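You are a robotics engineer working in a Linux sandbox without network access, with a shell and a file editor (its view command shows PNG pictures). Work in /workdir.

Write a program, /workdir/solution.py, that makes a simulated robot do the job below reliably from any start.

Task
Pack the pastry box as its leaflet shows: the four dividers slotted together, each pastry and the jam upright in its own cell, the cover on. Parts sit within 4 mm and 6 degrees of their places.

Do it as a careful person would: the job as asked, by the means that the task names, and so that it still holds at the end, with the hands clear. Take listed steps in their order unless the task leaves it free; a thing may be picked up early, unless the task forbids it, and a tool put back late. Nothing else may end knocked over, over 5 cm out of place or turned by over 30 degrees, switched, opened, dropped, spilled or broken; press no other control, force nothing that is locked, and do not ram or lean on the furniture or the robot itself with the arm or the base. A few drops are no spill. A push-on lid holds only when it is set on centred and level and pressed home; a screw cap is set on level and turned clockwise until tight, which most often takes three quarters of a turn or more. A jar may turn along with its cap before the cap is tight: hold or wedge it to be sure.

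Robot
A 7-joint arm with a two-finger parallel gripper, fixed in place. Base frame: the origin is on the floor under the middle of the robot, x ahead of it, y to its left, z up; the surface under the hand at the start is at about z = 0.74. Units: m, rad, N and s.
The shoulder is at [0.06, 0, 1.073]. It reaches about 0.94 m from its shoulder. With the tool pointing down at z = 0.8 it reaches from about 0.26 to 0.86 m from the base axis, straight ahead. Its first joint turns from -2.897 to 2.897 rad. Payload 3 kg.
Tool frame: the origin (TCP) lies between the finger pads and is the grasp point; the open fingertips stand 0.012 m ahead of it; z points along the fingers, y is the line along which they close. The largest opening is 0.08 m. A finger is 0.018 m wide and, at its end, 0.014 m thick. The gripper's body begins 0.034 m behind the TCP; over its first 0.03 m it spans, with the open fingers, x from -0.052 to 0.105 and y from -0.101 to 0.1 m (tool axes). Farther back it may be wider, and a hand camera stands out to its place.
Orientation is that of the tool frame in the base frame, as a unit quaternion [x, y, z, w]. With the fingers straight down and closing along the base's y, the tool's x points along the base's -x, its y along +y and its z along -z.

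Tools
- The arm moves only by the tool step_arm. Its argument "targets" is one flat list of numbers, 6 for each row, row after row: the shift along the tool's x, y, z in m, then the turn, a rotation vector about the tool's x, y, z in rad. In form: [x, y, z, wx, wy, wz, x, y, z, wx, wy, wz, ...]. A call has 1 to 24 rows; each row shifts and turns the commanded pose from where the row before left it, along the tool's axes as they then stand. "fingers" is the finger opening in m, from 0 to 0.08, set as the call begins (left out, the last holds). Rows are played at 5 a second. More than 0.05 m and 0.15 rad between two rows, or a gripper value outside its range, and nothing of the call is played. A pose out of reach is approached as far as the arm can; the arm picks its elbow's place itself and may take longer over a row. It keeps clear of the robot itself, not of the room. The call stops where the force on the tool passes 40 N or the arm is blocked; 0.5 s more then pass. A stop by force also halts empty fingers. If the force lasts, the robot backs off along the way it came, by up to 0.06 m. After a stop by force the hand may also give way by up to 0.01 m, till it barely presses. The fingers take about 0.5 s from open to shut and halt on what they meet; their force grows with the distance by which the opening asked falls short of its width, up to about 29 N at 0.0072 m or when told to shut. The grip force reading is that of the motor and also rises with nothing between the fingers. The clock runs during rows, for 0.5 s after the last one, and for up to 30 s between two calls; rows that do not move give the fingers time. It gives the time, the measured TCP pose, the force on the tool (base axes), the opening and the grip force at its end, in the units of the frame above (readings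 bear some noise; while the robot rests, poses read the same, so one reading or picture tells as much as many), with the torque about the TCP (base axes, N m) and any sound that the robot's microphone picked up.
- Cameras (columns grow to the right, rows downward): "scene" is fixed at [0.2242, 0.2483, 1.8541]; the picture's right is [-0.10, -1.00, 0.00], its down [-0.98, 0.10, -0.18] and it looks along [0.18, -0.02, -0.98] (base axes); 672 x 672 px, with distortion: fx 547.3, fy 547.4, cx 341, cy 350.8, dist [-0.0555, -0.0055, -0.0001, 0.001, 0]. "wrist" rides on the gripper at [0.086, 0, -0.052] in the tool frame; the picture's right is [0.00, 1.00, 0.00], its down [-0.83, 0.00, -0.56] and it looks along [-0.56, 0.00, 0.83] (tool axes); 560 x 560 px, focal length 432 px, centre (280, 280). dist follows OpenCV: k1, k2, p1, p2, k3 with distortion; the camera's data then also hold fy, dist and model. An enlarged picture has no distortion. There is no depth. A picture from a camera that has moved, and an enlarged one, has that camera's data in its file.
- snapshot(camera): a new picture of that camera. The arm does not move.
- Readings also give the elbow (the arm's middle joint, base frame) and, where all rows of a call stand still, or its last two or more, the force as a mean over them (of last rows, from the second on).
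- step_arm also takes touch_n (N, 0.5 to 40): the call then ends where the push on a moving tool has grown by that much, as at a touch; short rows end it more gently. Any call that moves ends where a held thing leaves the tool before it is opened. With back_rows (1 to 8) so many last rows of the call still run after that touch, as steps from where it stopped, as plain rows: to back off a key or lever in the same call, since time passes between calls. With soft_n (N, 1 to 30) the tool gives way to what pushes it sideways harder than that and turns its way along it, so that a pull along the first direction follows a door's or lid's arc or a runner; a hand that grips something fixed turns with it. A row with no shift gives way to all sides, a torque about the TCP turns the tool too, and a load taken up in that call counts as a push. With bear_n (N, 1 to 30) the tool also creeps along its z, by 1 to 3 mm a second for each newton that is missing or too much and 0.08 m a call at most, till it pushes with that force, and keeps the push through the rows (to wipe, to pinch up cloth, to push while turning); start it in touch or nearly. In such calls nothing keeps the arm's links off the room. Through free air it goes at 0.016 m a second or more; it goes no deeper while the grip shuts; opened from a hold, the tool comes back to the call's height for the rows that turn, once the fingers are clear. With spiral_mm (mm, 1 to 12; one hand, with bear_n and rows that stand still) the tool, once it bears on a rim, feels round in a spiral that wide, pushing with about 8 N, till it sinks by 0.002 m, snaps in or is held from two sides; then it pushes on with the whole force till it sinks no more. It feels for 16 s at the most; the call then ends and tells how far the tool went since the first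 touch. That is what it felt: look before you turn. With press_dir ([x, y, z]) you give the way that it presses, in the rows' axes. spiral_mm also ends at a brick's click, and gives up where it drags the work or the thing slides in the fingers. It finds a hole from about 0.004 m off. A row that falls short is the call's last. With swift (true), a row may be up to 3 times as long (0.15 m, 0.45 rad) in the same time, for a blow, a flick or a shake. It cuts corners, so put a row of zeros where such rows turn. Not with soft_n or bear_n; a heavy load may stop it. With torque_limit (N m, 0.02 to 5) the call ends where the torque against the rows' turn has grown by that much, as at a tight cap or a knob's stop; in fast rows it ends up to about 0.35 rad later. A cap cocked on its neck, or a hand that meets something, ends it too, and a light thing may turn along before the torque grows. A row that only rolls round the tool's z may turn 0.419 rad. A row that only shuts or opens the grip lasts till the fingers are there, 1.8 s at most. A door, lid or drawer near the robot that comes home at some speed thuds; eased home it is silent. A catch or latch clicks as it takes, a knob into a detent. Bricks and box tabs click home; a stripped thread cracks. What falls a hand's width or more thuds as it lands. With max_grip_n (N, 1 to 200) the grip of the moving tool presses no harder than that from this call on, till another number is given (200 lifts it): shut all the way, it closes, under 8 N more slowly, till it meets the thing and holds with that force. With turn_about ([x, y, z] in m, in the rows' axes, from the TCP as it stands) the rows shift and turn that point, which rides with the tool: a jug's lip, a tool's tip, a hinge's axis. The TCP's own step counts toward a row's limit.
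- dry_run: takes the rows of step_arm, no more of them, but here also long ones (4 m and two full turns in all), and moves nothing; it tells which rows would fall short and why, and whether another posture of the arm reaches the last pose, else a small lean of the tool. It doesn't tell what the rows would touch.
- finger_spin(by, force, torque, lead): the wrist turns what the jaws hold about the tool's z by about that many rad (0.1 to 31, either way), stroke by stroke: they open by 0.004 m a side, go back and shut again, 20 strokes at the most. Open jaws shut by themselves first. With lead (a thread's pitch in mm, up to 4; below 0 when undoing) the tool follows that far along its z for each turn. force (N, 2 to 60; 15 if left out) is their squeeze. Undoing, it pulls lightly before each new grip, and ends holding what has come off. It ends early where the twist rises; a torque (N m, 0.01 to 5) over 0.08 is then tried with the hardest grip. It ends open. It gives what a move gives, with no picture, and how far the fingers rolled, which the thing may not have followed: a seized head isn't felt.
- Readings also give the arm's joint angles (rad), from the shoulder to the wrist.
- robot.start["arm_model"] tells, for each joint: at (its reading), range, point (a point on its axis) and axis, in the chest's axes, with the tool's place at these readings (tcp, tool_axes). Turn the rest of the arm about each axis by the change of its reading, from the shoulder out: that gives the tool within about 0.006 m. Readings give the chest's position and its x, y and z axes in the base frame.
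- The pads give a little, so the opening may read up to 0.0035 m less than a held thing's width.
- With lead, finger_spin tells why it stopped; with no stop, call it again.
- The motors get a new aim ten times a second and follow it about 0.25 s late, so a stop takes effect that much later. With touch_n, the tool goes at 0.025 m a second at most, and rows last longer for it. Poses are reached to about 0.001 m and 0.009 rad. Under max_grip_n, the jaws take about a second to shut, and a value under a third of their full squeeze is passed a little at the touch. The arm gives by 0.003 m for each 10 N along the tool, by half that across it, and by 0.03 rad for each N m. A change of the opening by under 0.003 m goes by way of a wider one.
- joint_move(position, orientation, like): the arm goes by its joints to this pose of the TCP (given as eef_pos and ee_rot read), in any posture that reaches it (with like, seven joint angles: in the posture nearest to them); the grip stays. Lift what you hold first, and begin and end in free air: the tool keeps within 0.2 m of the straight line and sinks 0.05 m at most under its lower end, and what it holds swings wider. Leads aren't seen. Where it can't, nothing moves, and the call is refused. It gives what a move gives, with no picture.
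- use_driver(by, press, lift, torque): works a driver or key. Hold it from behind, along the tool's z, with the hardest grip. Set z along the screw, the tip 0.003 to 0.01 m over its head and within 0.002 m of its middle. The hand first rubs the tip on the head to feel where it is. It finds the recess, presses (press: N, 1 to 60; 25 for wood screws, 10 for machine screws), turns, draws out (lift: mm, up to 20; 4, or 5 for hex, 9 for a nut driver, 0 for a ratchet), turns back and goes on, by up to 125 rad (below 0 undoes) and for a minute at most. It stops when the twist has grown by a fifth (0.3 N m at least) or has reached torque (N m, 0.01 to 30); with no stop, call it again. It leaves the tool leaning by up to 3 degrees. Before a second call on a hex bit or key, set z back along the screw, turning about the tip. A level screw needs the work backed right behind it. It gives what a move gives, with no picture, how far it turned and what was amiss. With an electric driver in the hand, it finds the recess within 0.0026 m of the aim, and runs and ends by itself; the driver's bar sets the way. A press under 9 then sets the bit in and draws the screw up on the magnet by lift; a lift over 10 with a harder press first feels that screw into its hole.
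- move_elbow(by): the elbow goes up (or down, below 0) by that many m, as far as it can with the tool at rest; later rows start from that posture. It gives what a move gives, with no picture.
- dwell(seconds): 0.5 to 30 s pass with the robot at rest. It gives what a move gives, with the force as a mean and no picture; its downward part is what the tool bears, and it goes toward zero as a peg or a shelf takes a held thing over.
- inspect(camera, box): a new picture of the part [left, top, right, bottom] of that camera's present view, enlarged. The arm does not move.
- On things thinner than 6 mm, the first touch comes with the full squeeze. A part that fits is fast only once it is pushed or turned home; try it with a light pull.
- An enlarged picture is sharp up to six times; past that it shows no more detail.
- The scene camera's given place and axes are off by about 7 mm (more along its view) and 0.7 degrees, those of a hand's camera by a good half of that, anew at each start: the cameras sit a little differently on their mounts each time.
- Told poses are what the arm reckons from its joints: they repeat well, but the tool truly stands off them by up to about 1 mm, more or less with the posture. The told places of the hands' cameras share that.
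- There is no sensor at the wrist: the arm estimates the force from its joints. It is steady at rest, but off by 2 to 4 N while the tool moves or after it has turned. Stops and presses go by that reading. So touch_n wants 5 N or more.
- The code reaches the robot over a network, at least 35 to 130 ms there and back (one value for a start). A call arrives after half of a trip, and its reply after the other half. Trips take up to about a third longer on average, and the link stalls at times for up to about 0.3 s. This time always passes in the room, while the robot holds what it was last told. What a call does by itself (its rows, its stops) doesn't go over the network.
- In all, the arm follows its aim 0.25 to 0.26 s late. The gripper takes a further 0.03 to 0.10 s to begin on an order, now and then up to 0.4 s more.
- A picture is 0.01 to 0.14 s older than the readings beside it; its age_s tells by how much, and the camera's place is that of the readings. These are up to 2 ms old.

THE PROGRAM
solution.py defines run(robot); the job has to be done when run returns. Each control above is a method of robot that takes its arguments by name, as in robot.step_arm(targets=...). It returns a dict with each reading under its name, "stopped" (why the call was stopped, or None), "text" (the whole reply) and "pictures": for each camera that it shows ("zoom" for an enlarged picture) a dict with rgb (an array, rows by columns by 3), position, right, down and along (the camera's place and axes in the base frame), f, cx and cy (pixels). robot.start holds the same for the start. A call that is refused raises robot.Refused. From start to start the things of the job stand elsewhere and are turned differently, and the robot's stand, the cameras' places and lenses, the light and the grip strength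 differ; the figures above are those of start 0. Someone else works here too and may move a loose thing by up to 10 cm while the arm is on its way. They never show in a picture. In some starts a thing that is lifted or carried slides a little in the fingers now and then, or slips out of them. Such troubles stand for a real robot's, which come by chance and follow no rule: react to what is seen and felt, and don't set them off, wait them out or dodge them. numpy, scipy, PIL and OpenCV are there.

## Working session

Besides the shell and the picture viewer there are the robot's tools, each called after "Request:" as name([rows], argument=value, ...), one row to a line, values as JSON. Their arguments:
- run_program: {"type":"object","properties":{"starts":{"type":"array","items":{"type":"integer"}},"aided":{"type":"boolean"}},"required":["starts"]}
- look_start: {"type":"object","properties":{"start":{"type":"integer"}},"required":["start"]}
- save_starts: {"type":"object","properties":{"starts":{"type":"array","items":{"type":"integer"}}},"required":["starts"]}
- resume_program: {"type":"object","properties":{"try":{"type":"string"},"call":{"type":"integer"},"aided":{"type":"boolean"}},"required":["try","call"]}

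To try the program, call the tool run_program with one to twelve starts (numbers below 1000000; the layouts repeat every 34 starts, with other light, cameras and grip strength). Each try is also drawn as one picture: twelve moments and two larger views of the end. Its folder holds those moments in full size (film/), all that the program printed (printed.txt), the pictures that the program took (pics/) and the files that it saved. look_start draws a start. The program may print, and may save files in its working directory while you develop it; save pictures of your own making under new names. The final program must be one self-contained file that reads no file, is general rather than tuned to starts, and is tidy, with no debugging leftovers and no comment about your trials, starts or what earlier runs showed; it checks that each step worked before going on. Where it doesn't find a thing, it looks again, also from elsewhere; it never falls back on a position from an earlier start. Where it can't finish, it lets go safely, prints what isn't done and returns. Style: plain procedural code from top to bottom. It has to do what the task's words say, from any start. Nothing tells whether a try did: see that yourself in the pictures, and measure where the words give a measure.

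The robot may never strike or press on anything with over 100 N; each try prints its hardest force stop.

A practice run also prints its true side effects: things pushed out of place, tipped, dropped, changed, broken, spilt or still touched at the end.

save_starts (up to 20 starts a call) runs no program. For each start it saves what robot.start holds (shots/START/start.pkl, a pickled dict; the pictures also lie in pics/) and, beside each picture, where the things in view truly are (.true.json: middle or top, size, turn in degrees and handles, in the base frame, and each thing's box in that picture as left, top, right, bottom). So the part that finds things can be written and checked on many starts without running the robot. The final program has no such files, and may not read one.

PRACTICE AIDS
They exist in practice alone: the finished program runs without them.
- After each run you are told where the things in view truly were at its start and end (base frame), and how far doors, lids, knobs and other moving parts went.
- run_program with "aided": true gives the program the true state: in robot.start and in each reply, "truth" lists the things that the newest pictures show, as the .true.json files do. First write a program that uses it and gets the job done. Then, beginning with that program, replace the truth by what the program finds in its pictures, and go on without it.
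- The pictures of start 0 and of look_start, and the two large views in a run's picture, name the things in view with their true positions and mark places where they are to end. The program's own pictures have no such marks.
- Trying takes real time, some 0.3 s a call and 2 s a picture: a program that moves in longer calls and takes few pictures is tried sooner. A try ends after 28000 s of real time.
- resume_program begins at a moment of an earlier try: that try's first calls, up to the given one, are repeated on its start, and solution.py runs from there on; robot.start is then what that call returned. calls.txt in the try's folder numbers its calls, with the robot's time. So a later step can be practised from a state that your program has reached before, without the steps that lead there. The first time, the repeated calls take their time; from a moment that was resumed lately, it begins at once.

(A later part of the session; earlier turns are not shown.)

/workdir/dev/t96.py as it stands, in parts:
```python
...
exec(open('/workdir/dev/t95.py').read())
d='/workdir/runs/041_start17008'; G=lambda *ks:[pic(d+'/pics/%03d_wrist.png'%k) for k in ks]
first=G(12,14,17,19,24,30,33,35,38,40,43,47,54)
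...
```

View /workdir/view/s20411.png

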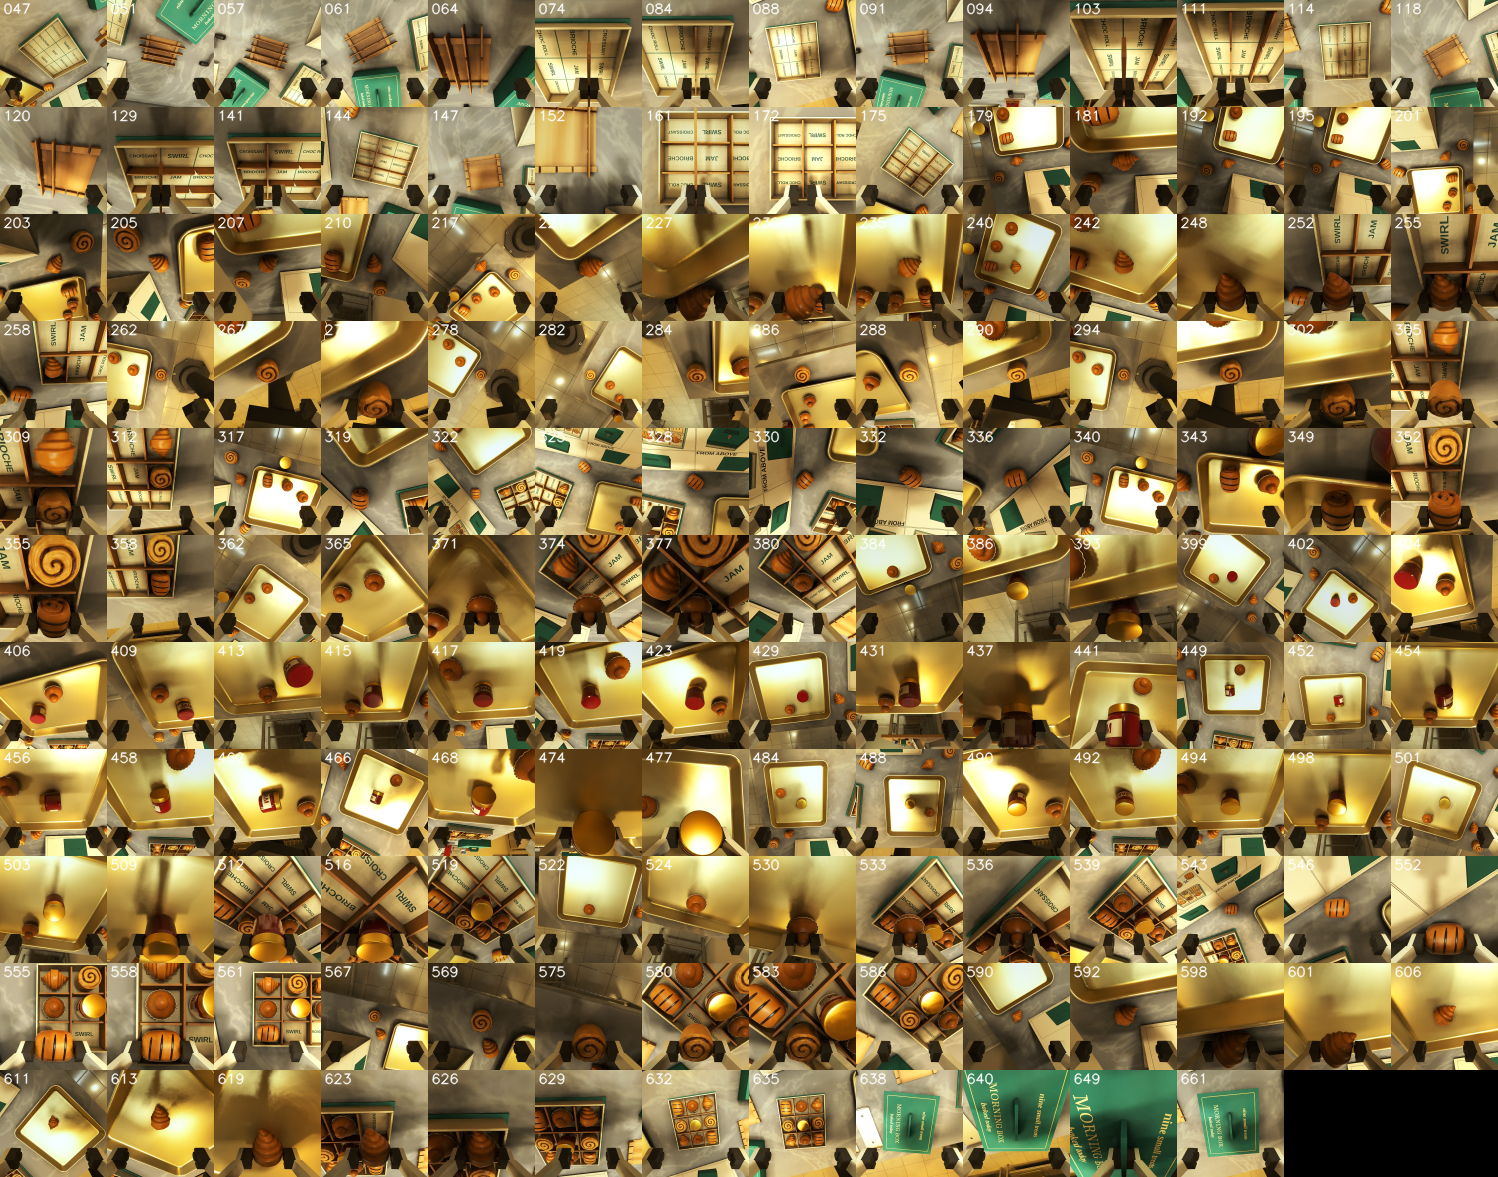

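View /workdir/view/s20424.png

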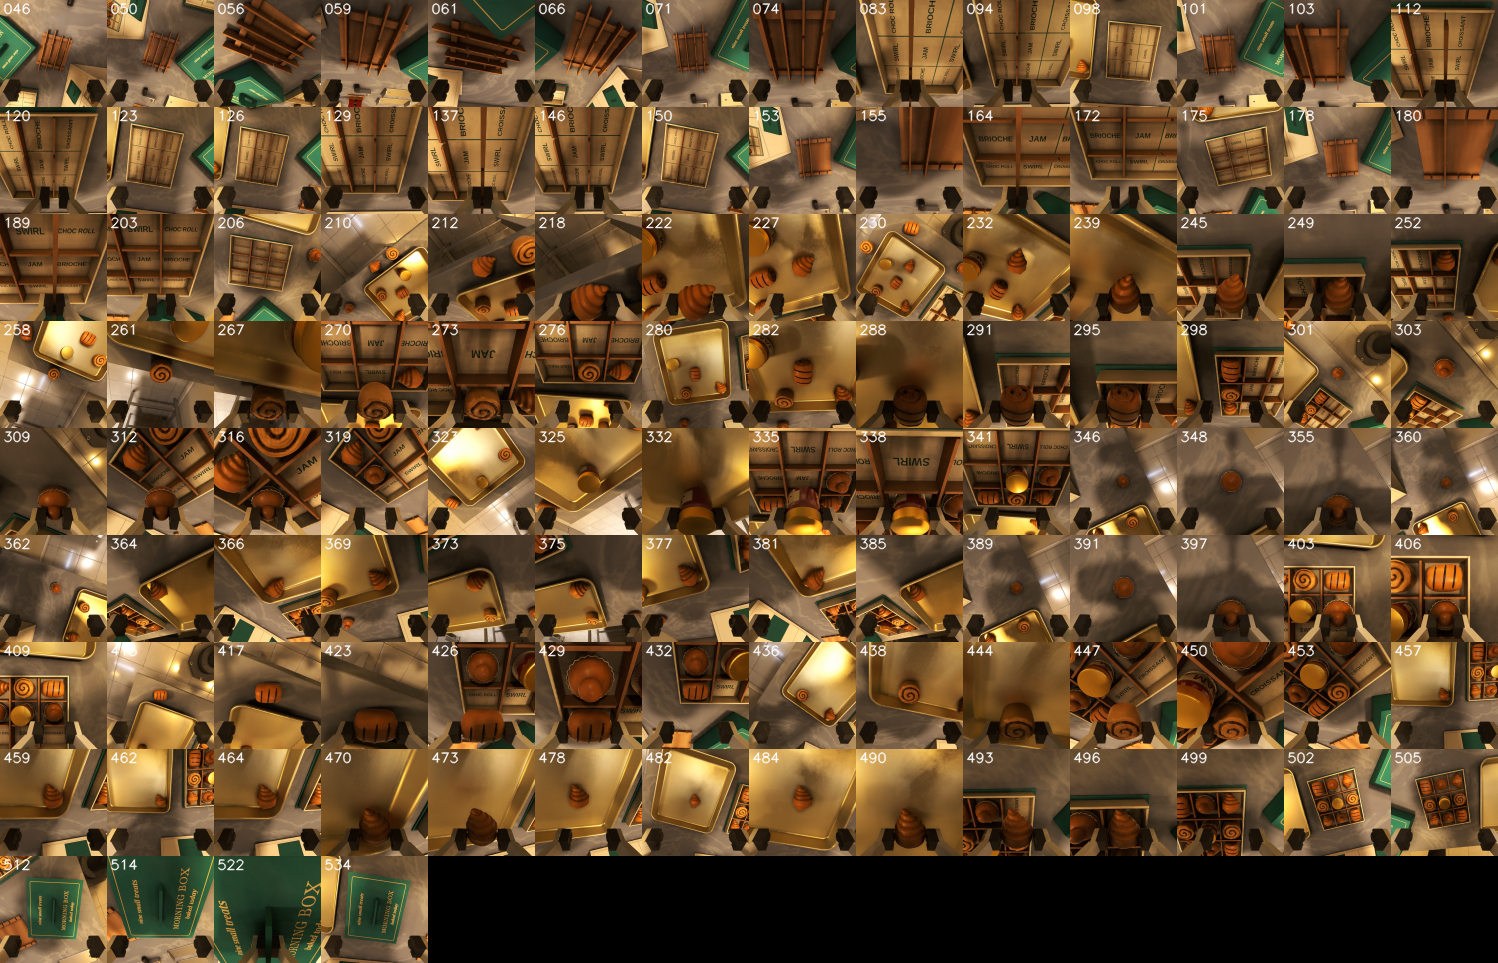

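View /workdir/view/s20423.png

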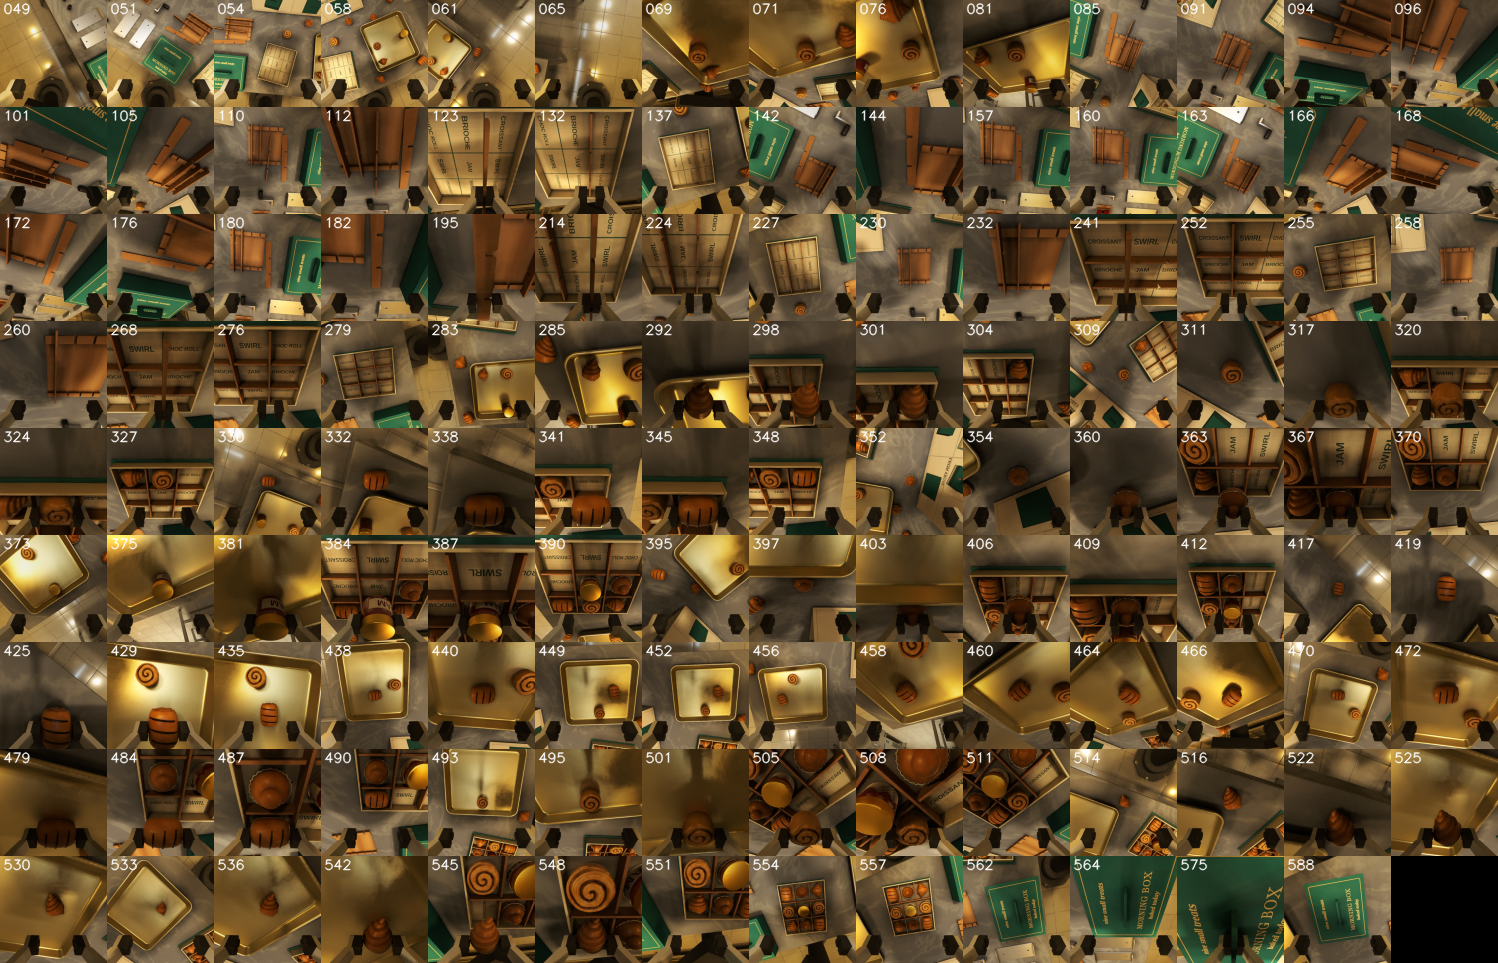

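```bash
cd /workdir && cmp solution.py solution_clean4.py && echo same && python3 -m py_compile solution.py && wc -l solution.py && grep -n "open(\|np.load\|pickle\|imwrite\|imread" solution.py | head; ls -d try*042* runs/*042* 2>/dev/null; ls | head -80
```

```text
same
2276 solution.py
runs/042_start20402
runs/042_start20403
runs/042_start20404
runs/042_start20411
runs/042_start20413
runs/042_start20417
runs/042_start20422
runs/042_start20423
runs/042_start20424
runs/042_start20425
runs/042_start20426
runs/042_start20430
__pycache__
dev
pics
runs
shots
solution.py
solution_clean1.py
solution_clean2.py
solution_clean3.py
solution_clean4.py
src
src_ctx10
src_ctx11
src_ctx12
src_ctx13
src_ctx14
src_ctx15
src_ctx16
src_ctx6
src_ctx9
start0
view
```

```bash
cd /workdir/runs && for d in 042_start*; do echo "=== $d  calls: $(wc -l < $d/calls.txt) pics: $(ls $d/pics/*.png 2>/dev/null | wc -l)"; cat $d/printed.txt | head -20; done; ls 042_start20402; sed -n 1,30p 042_start20402/calls.txt | cut -c1-220
```

```text
=== 042_start20402  calls: 392 pics: 111
The box is packed.
=== 042_start20403  calls: 436 pics: 114
The box is packed.
=== 042_start20404  calls: 411 pics: 107
The box is packed.
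=== 042_start20411  calls: 607 pics: 166
The box is packed.
=== 042_start20413  calls: 391 pics: 102
The box is packed.
=== 042_start20417  calls: 391 pics: 101
The box is packed.
=== 042_start20422  calls: 400 pics: 102
The box is packed.
=== 042_start20423  calls: 540 pics: 140
The box is packed.
=== 042_start20424  calls: 490 pics: 131
The box is packed.
=== 042_start20425  calls: 399 pics: 108
The box is packed.
=== 042_start20426  calls: 427 pics: 114
The box is packed.
=== 042_start20430  calls: 406 pics: 102
The box is packed.
calls.txt
film
film.png
pics
printed.txt
solution.py
1 1.8 s step_arm
2 3.0 s step_arm
3 8.4 s step_arm
4 13.1 s step_arm
5 13.2 s snapshot
6 16.2 s step_arm
7 16.5 s snapshot
8 19.6 s step_arm
9 19.7 s snapshot
10 22.7 s step_arm
11 24.0 s joint_move
12 25.2 s step_arm
13 25.3 s snapshot
14 28.4 s step_arm
15 29.5 s joint_move
16 30.7 s step_arm
17 30.8 s snapshot
18 41.0 s step_arm
19 42.6 s step_arm
20 42.7 s snapshot
21 45.3 s step_arm
22 45.4 s snapshot
23 48.6 s step_arm
24 48.8 s snapshot
25 52.2 s step_arm
26 52.3 s snapshot
27 56.3 s step_arm
28 56.4 s snapshot
29 59.5 s step_arm
30 59.6 s snapshot
```

```bash
cd /workdir && ls dev | head -100
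```

```text
build.py
cal1.py
case5000.pkl
case5004.pkl
case5015.pkl
case5020.pkl
case5030.pkl
e2.py
e3.py
e4.py
e5.py
e6.py
ed.py
explib.py
hook.py
lab.py
land.py
layouts.pkl
mont.py
pics.py
picv.py
pp.py
replay.py
slides.py
slips.py
sum.py
t1.py
t10.py
t11.py
t12.py
t13.py
t14.py
t15.py
t16.py
t17.py
t18.py
t19.py
t2.py
t20.py
t21.py
t22.py
t23.py
t24.py
t25.py
t26.py
t27.py
t28.py
t29.py
t3.py
t30.py
t31.py
t32.py
t33.py
t34.py
t35.py
t36.py
t37.py
t38.py
t39.py
t4.py
t40.py
t41.py
t42.py
t43.py
t44.py
t45.py
t46.py
t47.py
t48.py
t49.py
t5.py
t50.py
t51.py
t52.py
t53.py
t54.py
t55.py
t56.py
t57.py
t58.py
t59.py
t6.py
t60.py
t61.py
t62.py
t63.py
t64.py
t65.py
t66.py
t67.py
t68.py
t69.py
t7.py
t70.py
t71.py
t72.py
t73.py
t74.py
t75.py
t76.py
```

```bash
cd /workdir && cat dev/pics.py; ls runs/042_start20403/pics | head -8; for s in 20402 20403 20426 20404; do ls runs/042_start$s/pics/*.png | xargs -n1 basename | tr '\n' ' ' | sed 's/_wrist.png//g; s/.png//g' | cut -c1-900; echo; done
```

```text
# python dev/pics.py RUN size call... -> view/a.png (plain pictures)
import sys,pickle,glob,cv2,numpy as np
d=sorted(glob.glob('/workdir/runs/%s*'%sys.argv[1]))[0]; S=int(sys.argv[2]); ims=[]
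L=pickle.load(open(d+'/calls.pkl','rb')); K=[i for i,l in enumerate(L) if l[0]=='snapshot']
for c in sys.argv[3:]:
    k=min((k for k in K if k>=int(c)),default=max(K)); im=cv2.resize(cv2.imdecode(L[k][2]['pictures']['wrist']['rgb'],1)[:,:,::-1],(S,S),interpolation=cv2.INTER_AREA).copy()
    cv2.putText(im,str(k),(3,13),0,0.45,(255,255,255),1,cv2.LINE_AA); ims.append(im)
cols=min(len(ims),max(1,1400//S))
while len(ims)%cols: ims.append(np.zeros_like(ims[0]))
cv2.imwrite('/workdir/view/a.png',np.vstack([np.hstack(ims[i:i+cols]) for i in range(0,len(ims),cols)]))
000_scene.json
000_scene.png
000_wrist.json
000_wrist.png
009_wrist.json
009_wrist.png
011_wrist.json
011_wrist.png
000_scene 000 006 009 011 016 021 025 027 030 032 035 037 040 042 051 053 058 060 063 067 073 077 081 083 093 101 104 108 110 119 128 131 135 137 146 154 157 161 163 172 179 182 188 190 197 200 203 206 210 212 219 222 225 228 232 234 240 246 249 252 255 257 264 267 270 273 278 280 283 286 288 291 293 297 301 304 310 313 316 319 323 325 331 334 337 340 344 346 352 355 358 361 365 367 373 376 379 382 386 388 394 397 400 403 407 410 413 415 426 436 

000_scene 000 009 011 014 016 019 023 025 028 030 033 035 038 040 044 048 052 055 065 077 080 086 088 098 109 113 116 119 128 138 141 145 147 158 169 175 179 181 188 194 197 200 204 206 213 216 219 222 225 229 232 234 241 244 247 250 253 256 262 270 273 276 282 284 290 299 302 305 309 312 318 321 324 327 333 335 341 344 350 353 355 361 364 367 371 375 377 384 387 390 393 397 399 406 409 414 417 419 425 430 433 436 439 442 445 448 452 455 458 463 465 474 483 

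000_scene 000 007 009 014 017 022 026 028 031 033 036 038 041 043 047 051 056 058 061 065 070 073 082 090 093 097 099 108 119 125 128 131 140 151 154 157 161 170 177 180 184 186 192 198 201 204 212 214 221 224 227 230 235 238 244 248 251 254 257 259 266 269 272 275 281 284 290 293 296 299 306 308 311 316 318 321 325 329 332 334 341 344 347 350 355 357 364 367 370 373 376 378 385 388 391 394 398 401 408 411 416 420 422 428 433 436 439 442 445 449 451 460 469 

000_scene 000 012 014 017 019 022 028 031 033 036 038 041 043 048 057 059 064 066 071 076 080 084 086 095 103 109 113 115 124 133 136 140 142 151 162 168 171 173 182 193 198 202 204 210 214 217 220 226 228 235 238 241 244 248 250 256 259 262 266 270 273 280 283 286 289 292 295 301 304 307 310 314 316 322 325 329 332 336 338 344 348 351 354 358 360 367 370 373 376 380 384 390 395 400 403 406 412 415 418 421 426 430 434 436 444 457 
```

```bash
cd /workdir && cat > dev/sheet.py <<'E'
import sys,glob,cv2,numpy as np,os
for s in sys.argv[1:]:
    fs=[f for f in sorted(glob.glob('/workdir/runs/042_start%s/pics/*_wrist.png'%s))][14:]
    S=140; ims=[]
    for f in fs:
        im=cv2.resize(cv2.imread(f),(S,S),interpolation=cv2.INTER_AREA)
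        cv2.putText(im,os.path.basename(f)[:3],(3,13),0,0.45,(255,255,255),1,cv2.LINE_AA); ims.append(im)
    cols=11
    while len(ims)%cols: ims.append(np.zeros_like(ims[0]))
    cv2.imwrite('/workdir/view/s%s.png'%s,np.vstack([np.hstack(ims[i:i+cols]) for i in range(0,len(ims),cols)]))
E
python3 dev/sheet.py 20403 20426 20402 20404; ls view | head -30
```

```text
a.png
b.png
m.png
m_scene0.png
m_scene1.png
m_scene2.png
m_wrist0.png
m_wrist1.png
pairs.pkl
s20402.png
s20403.png
s20404.png
s20411.png
s20423.png
s20424.png
s20426.png
tum0.png
tum1.png
tum2.png
```

View /workdir/view/s20403.png

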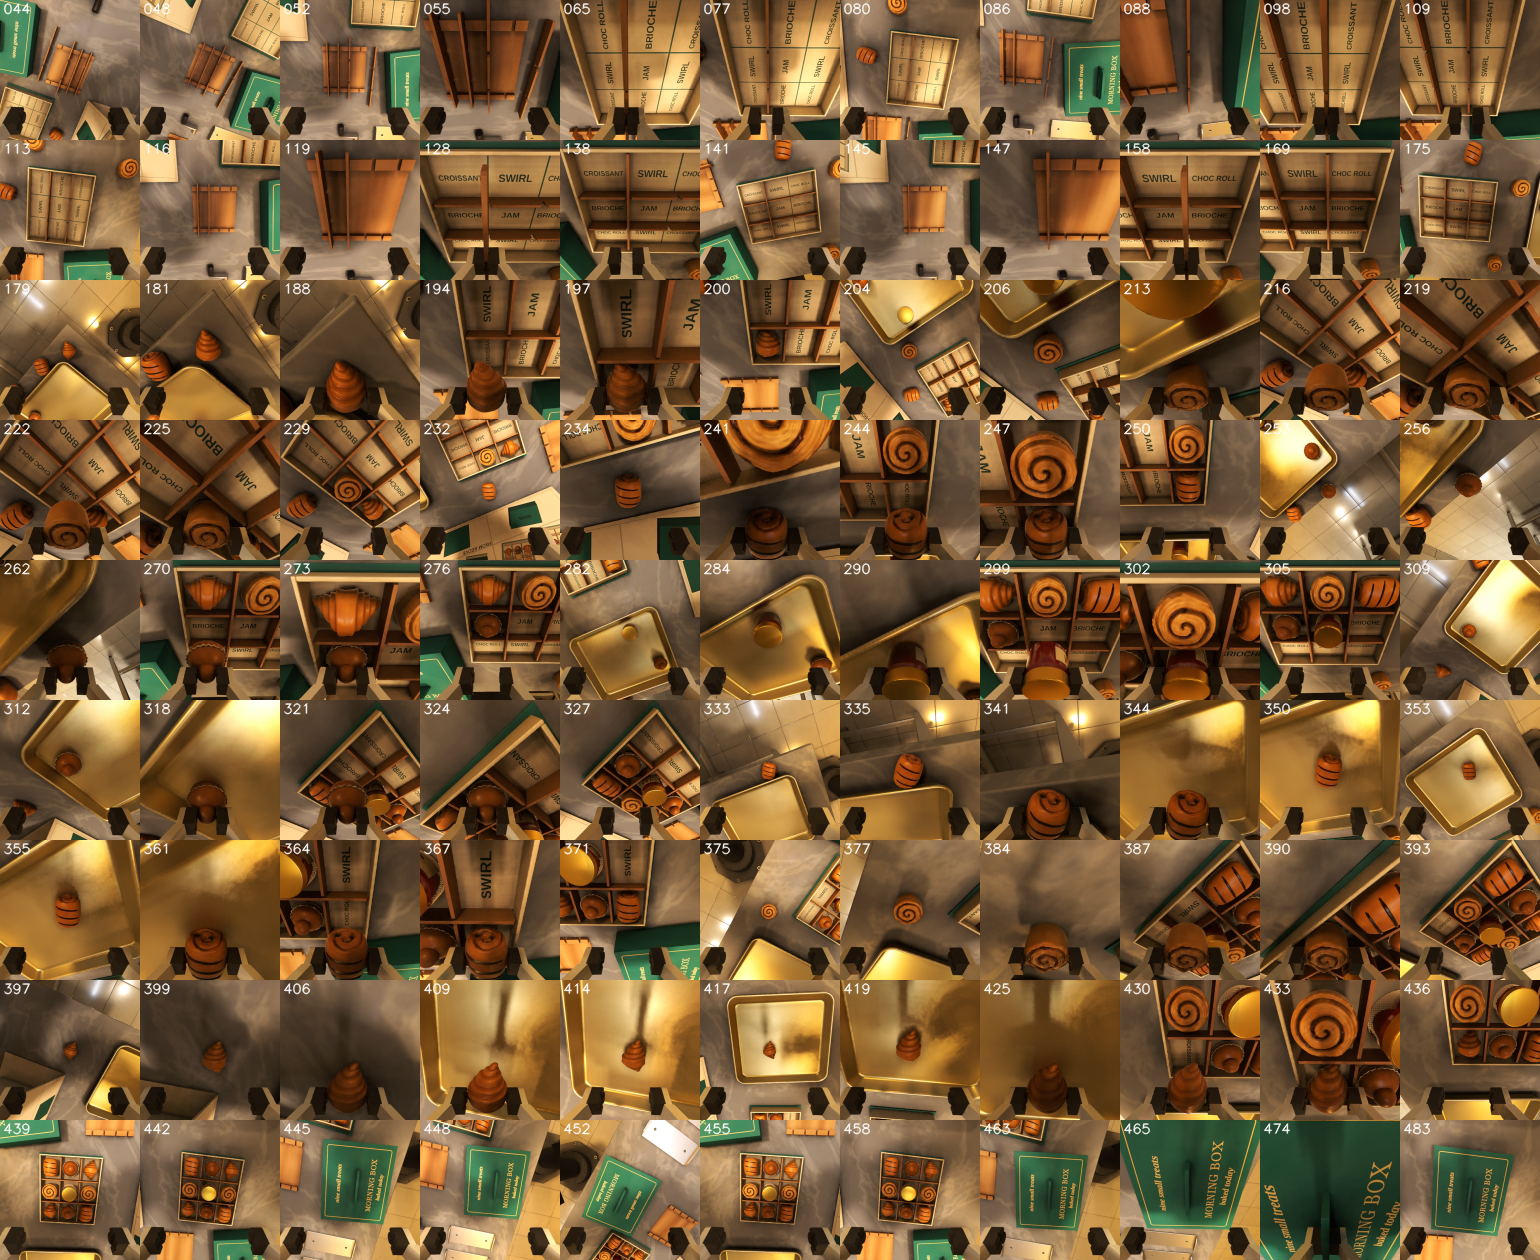

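View /workdir/view/s20426.png

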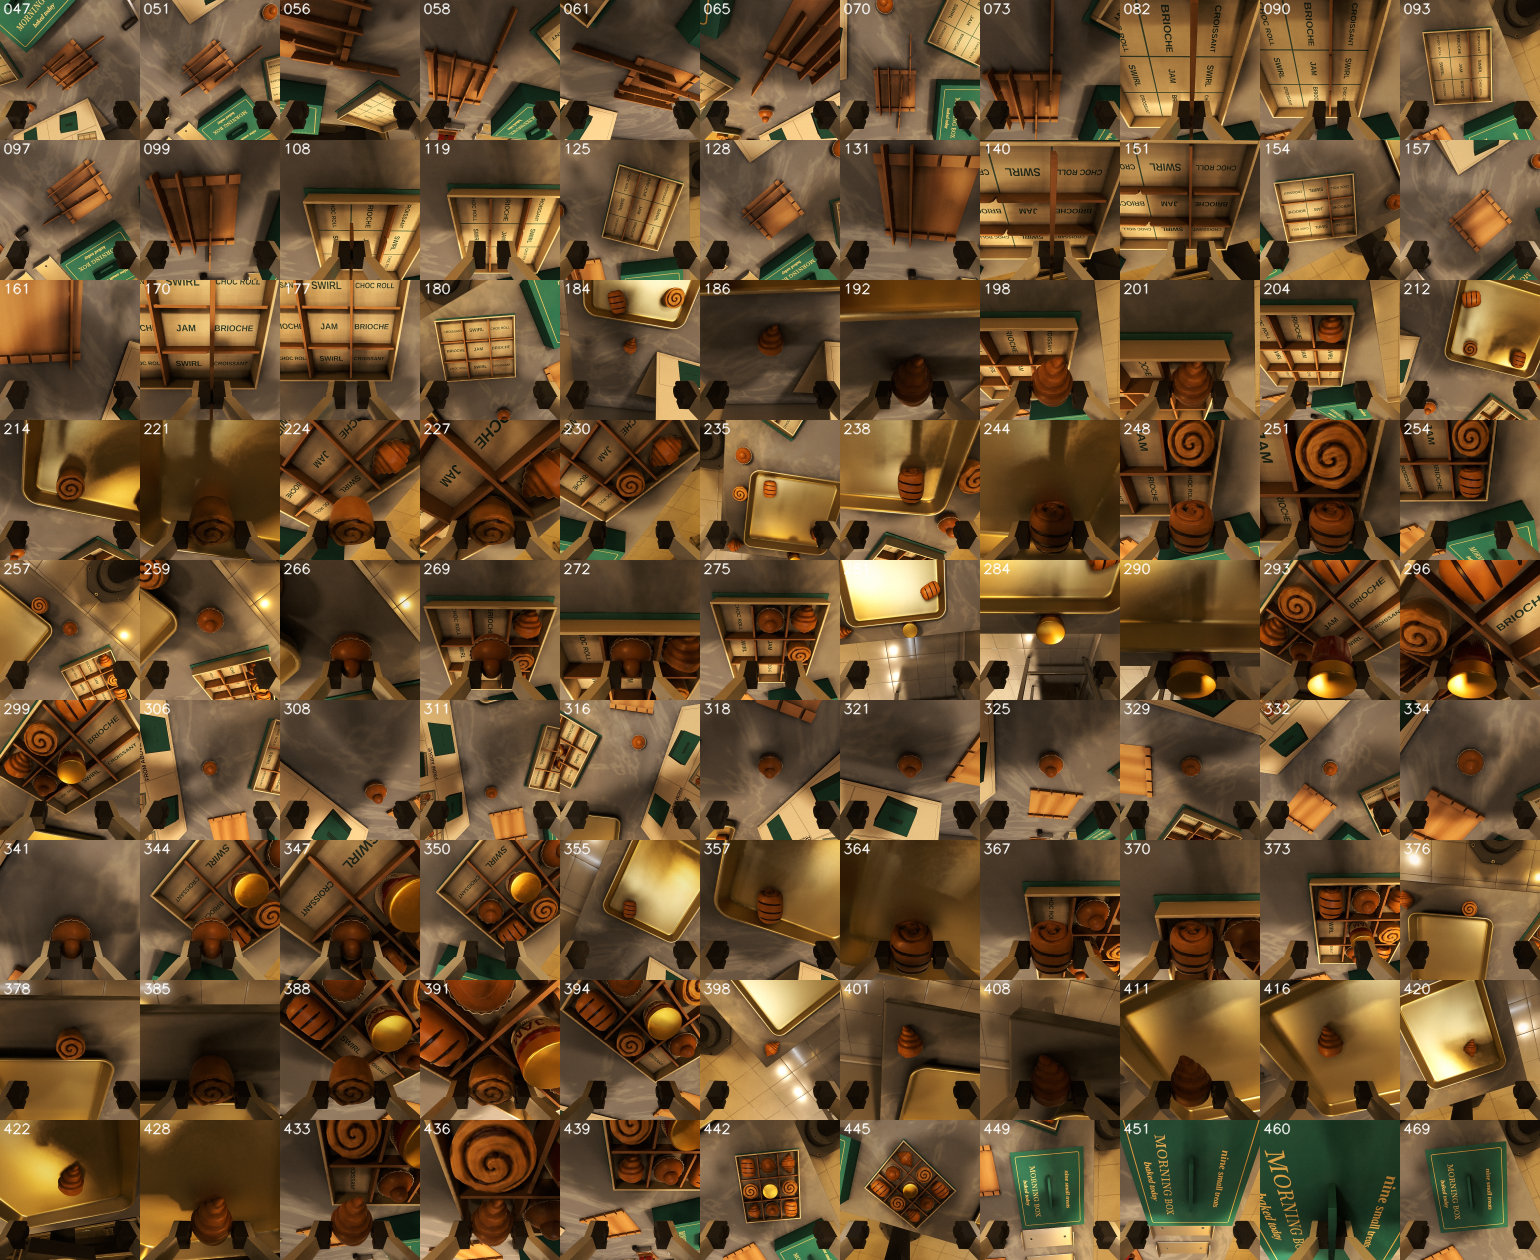

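```bash
cd /workdir && sed -i 's/S=140/S=112/; s/cols=11/cols=13/' dev/sheet.py && python3 dev/sheet.py 20402 20404 20413 20417 20422 20425 20430 && echo ok
```

```text
ok
```

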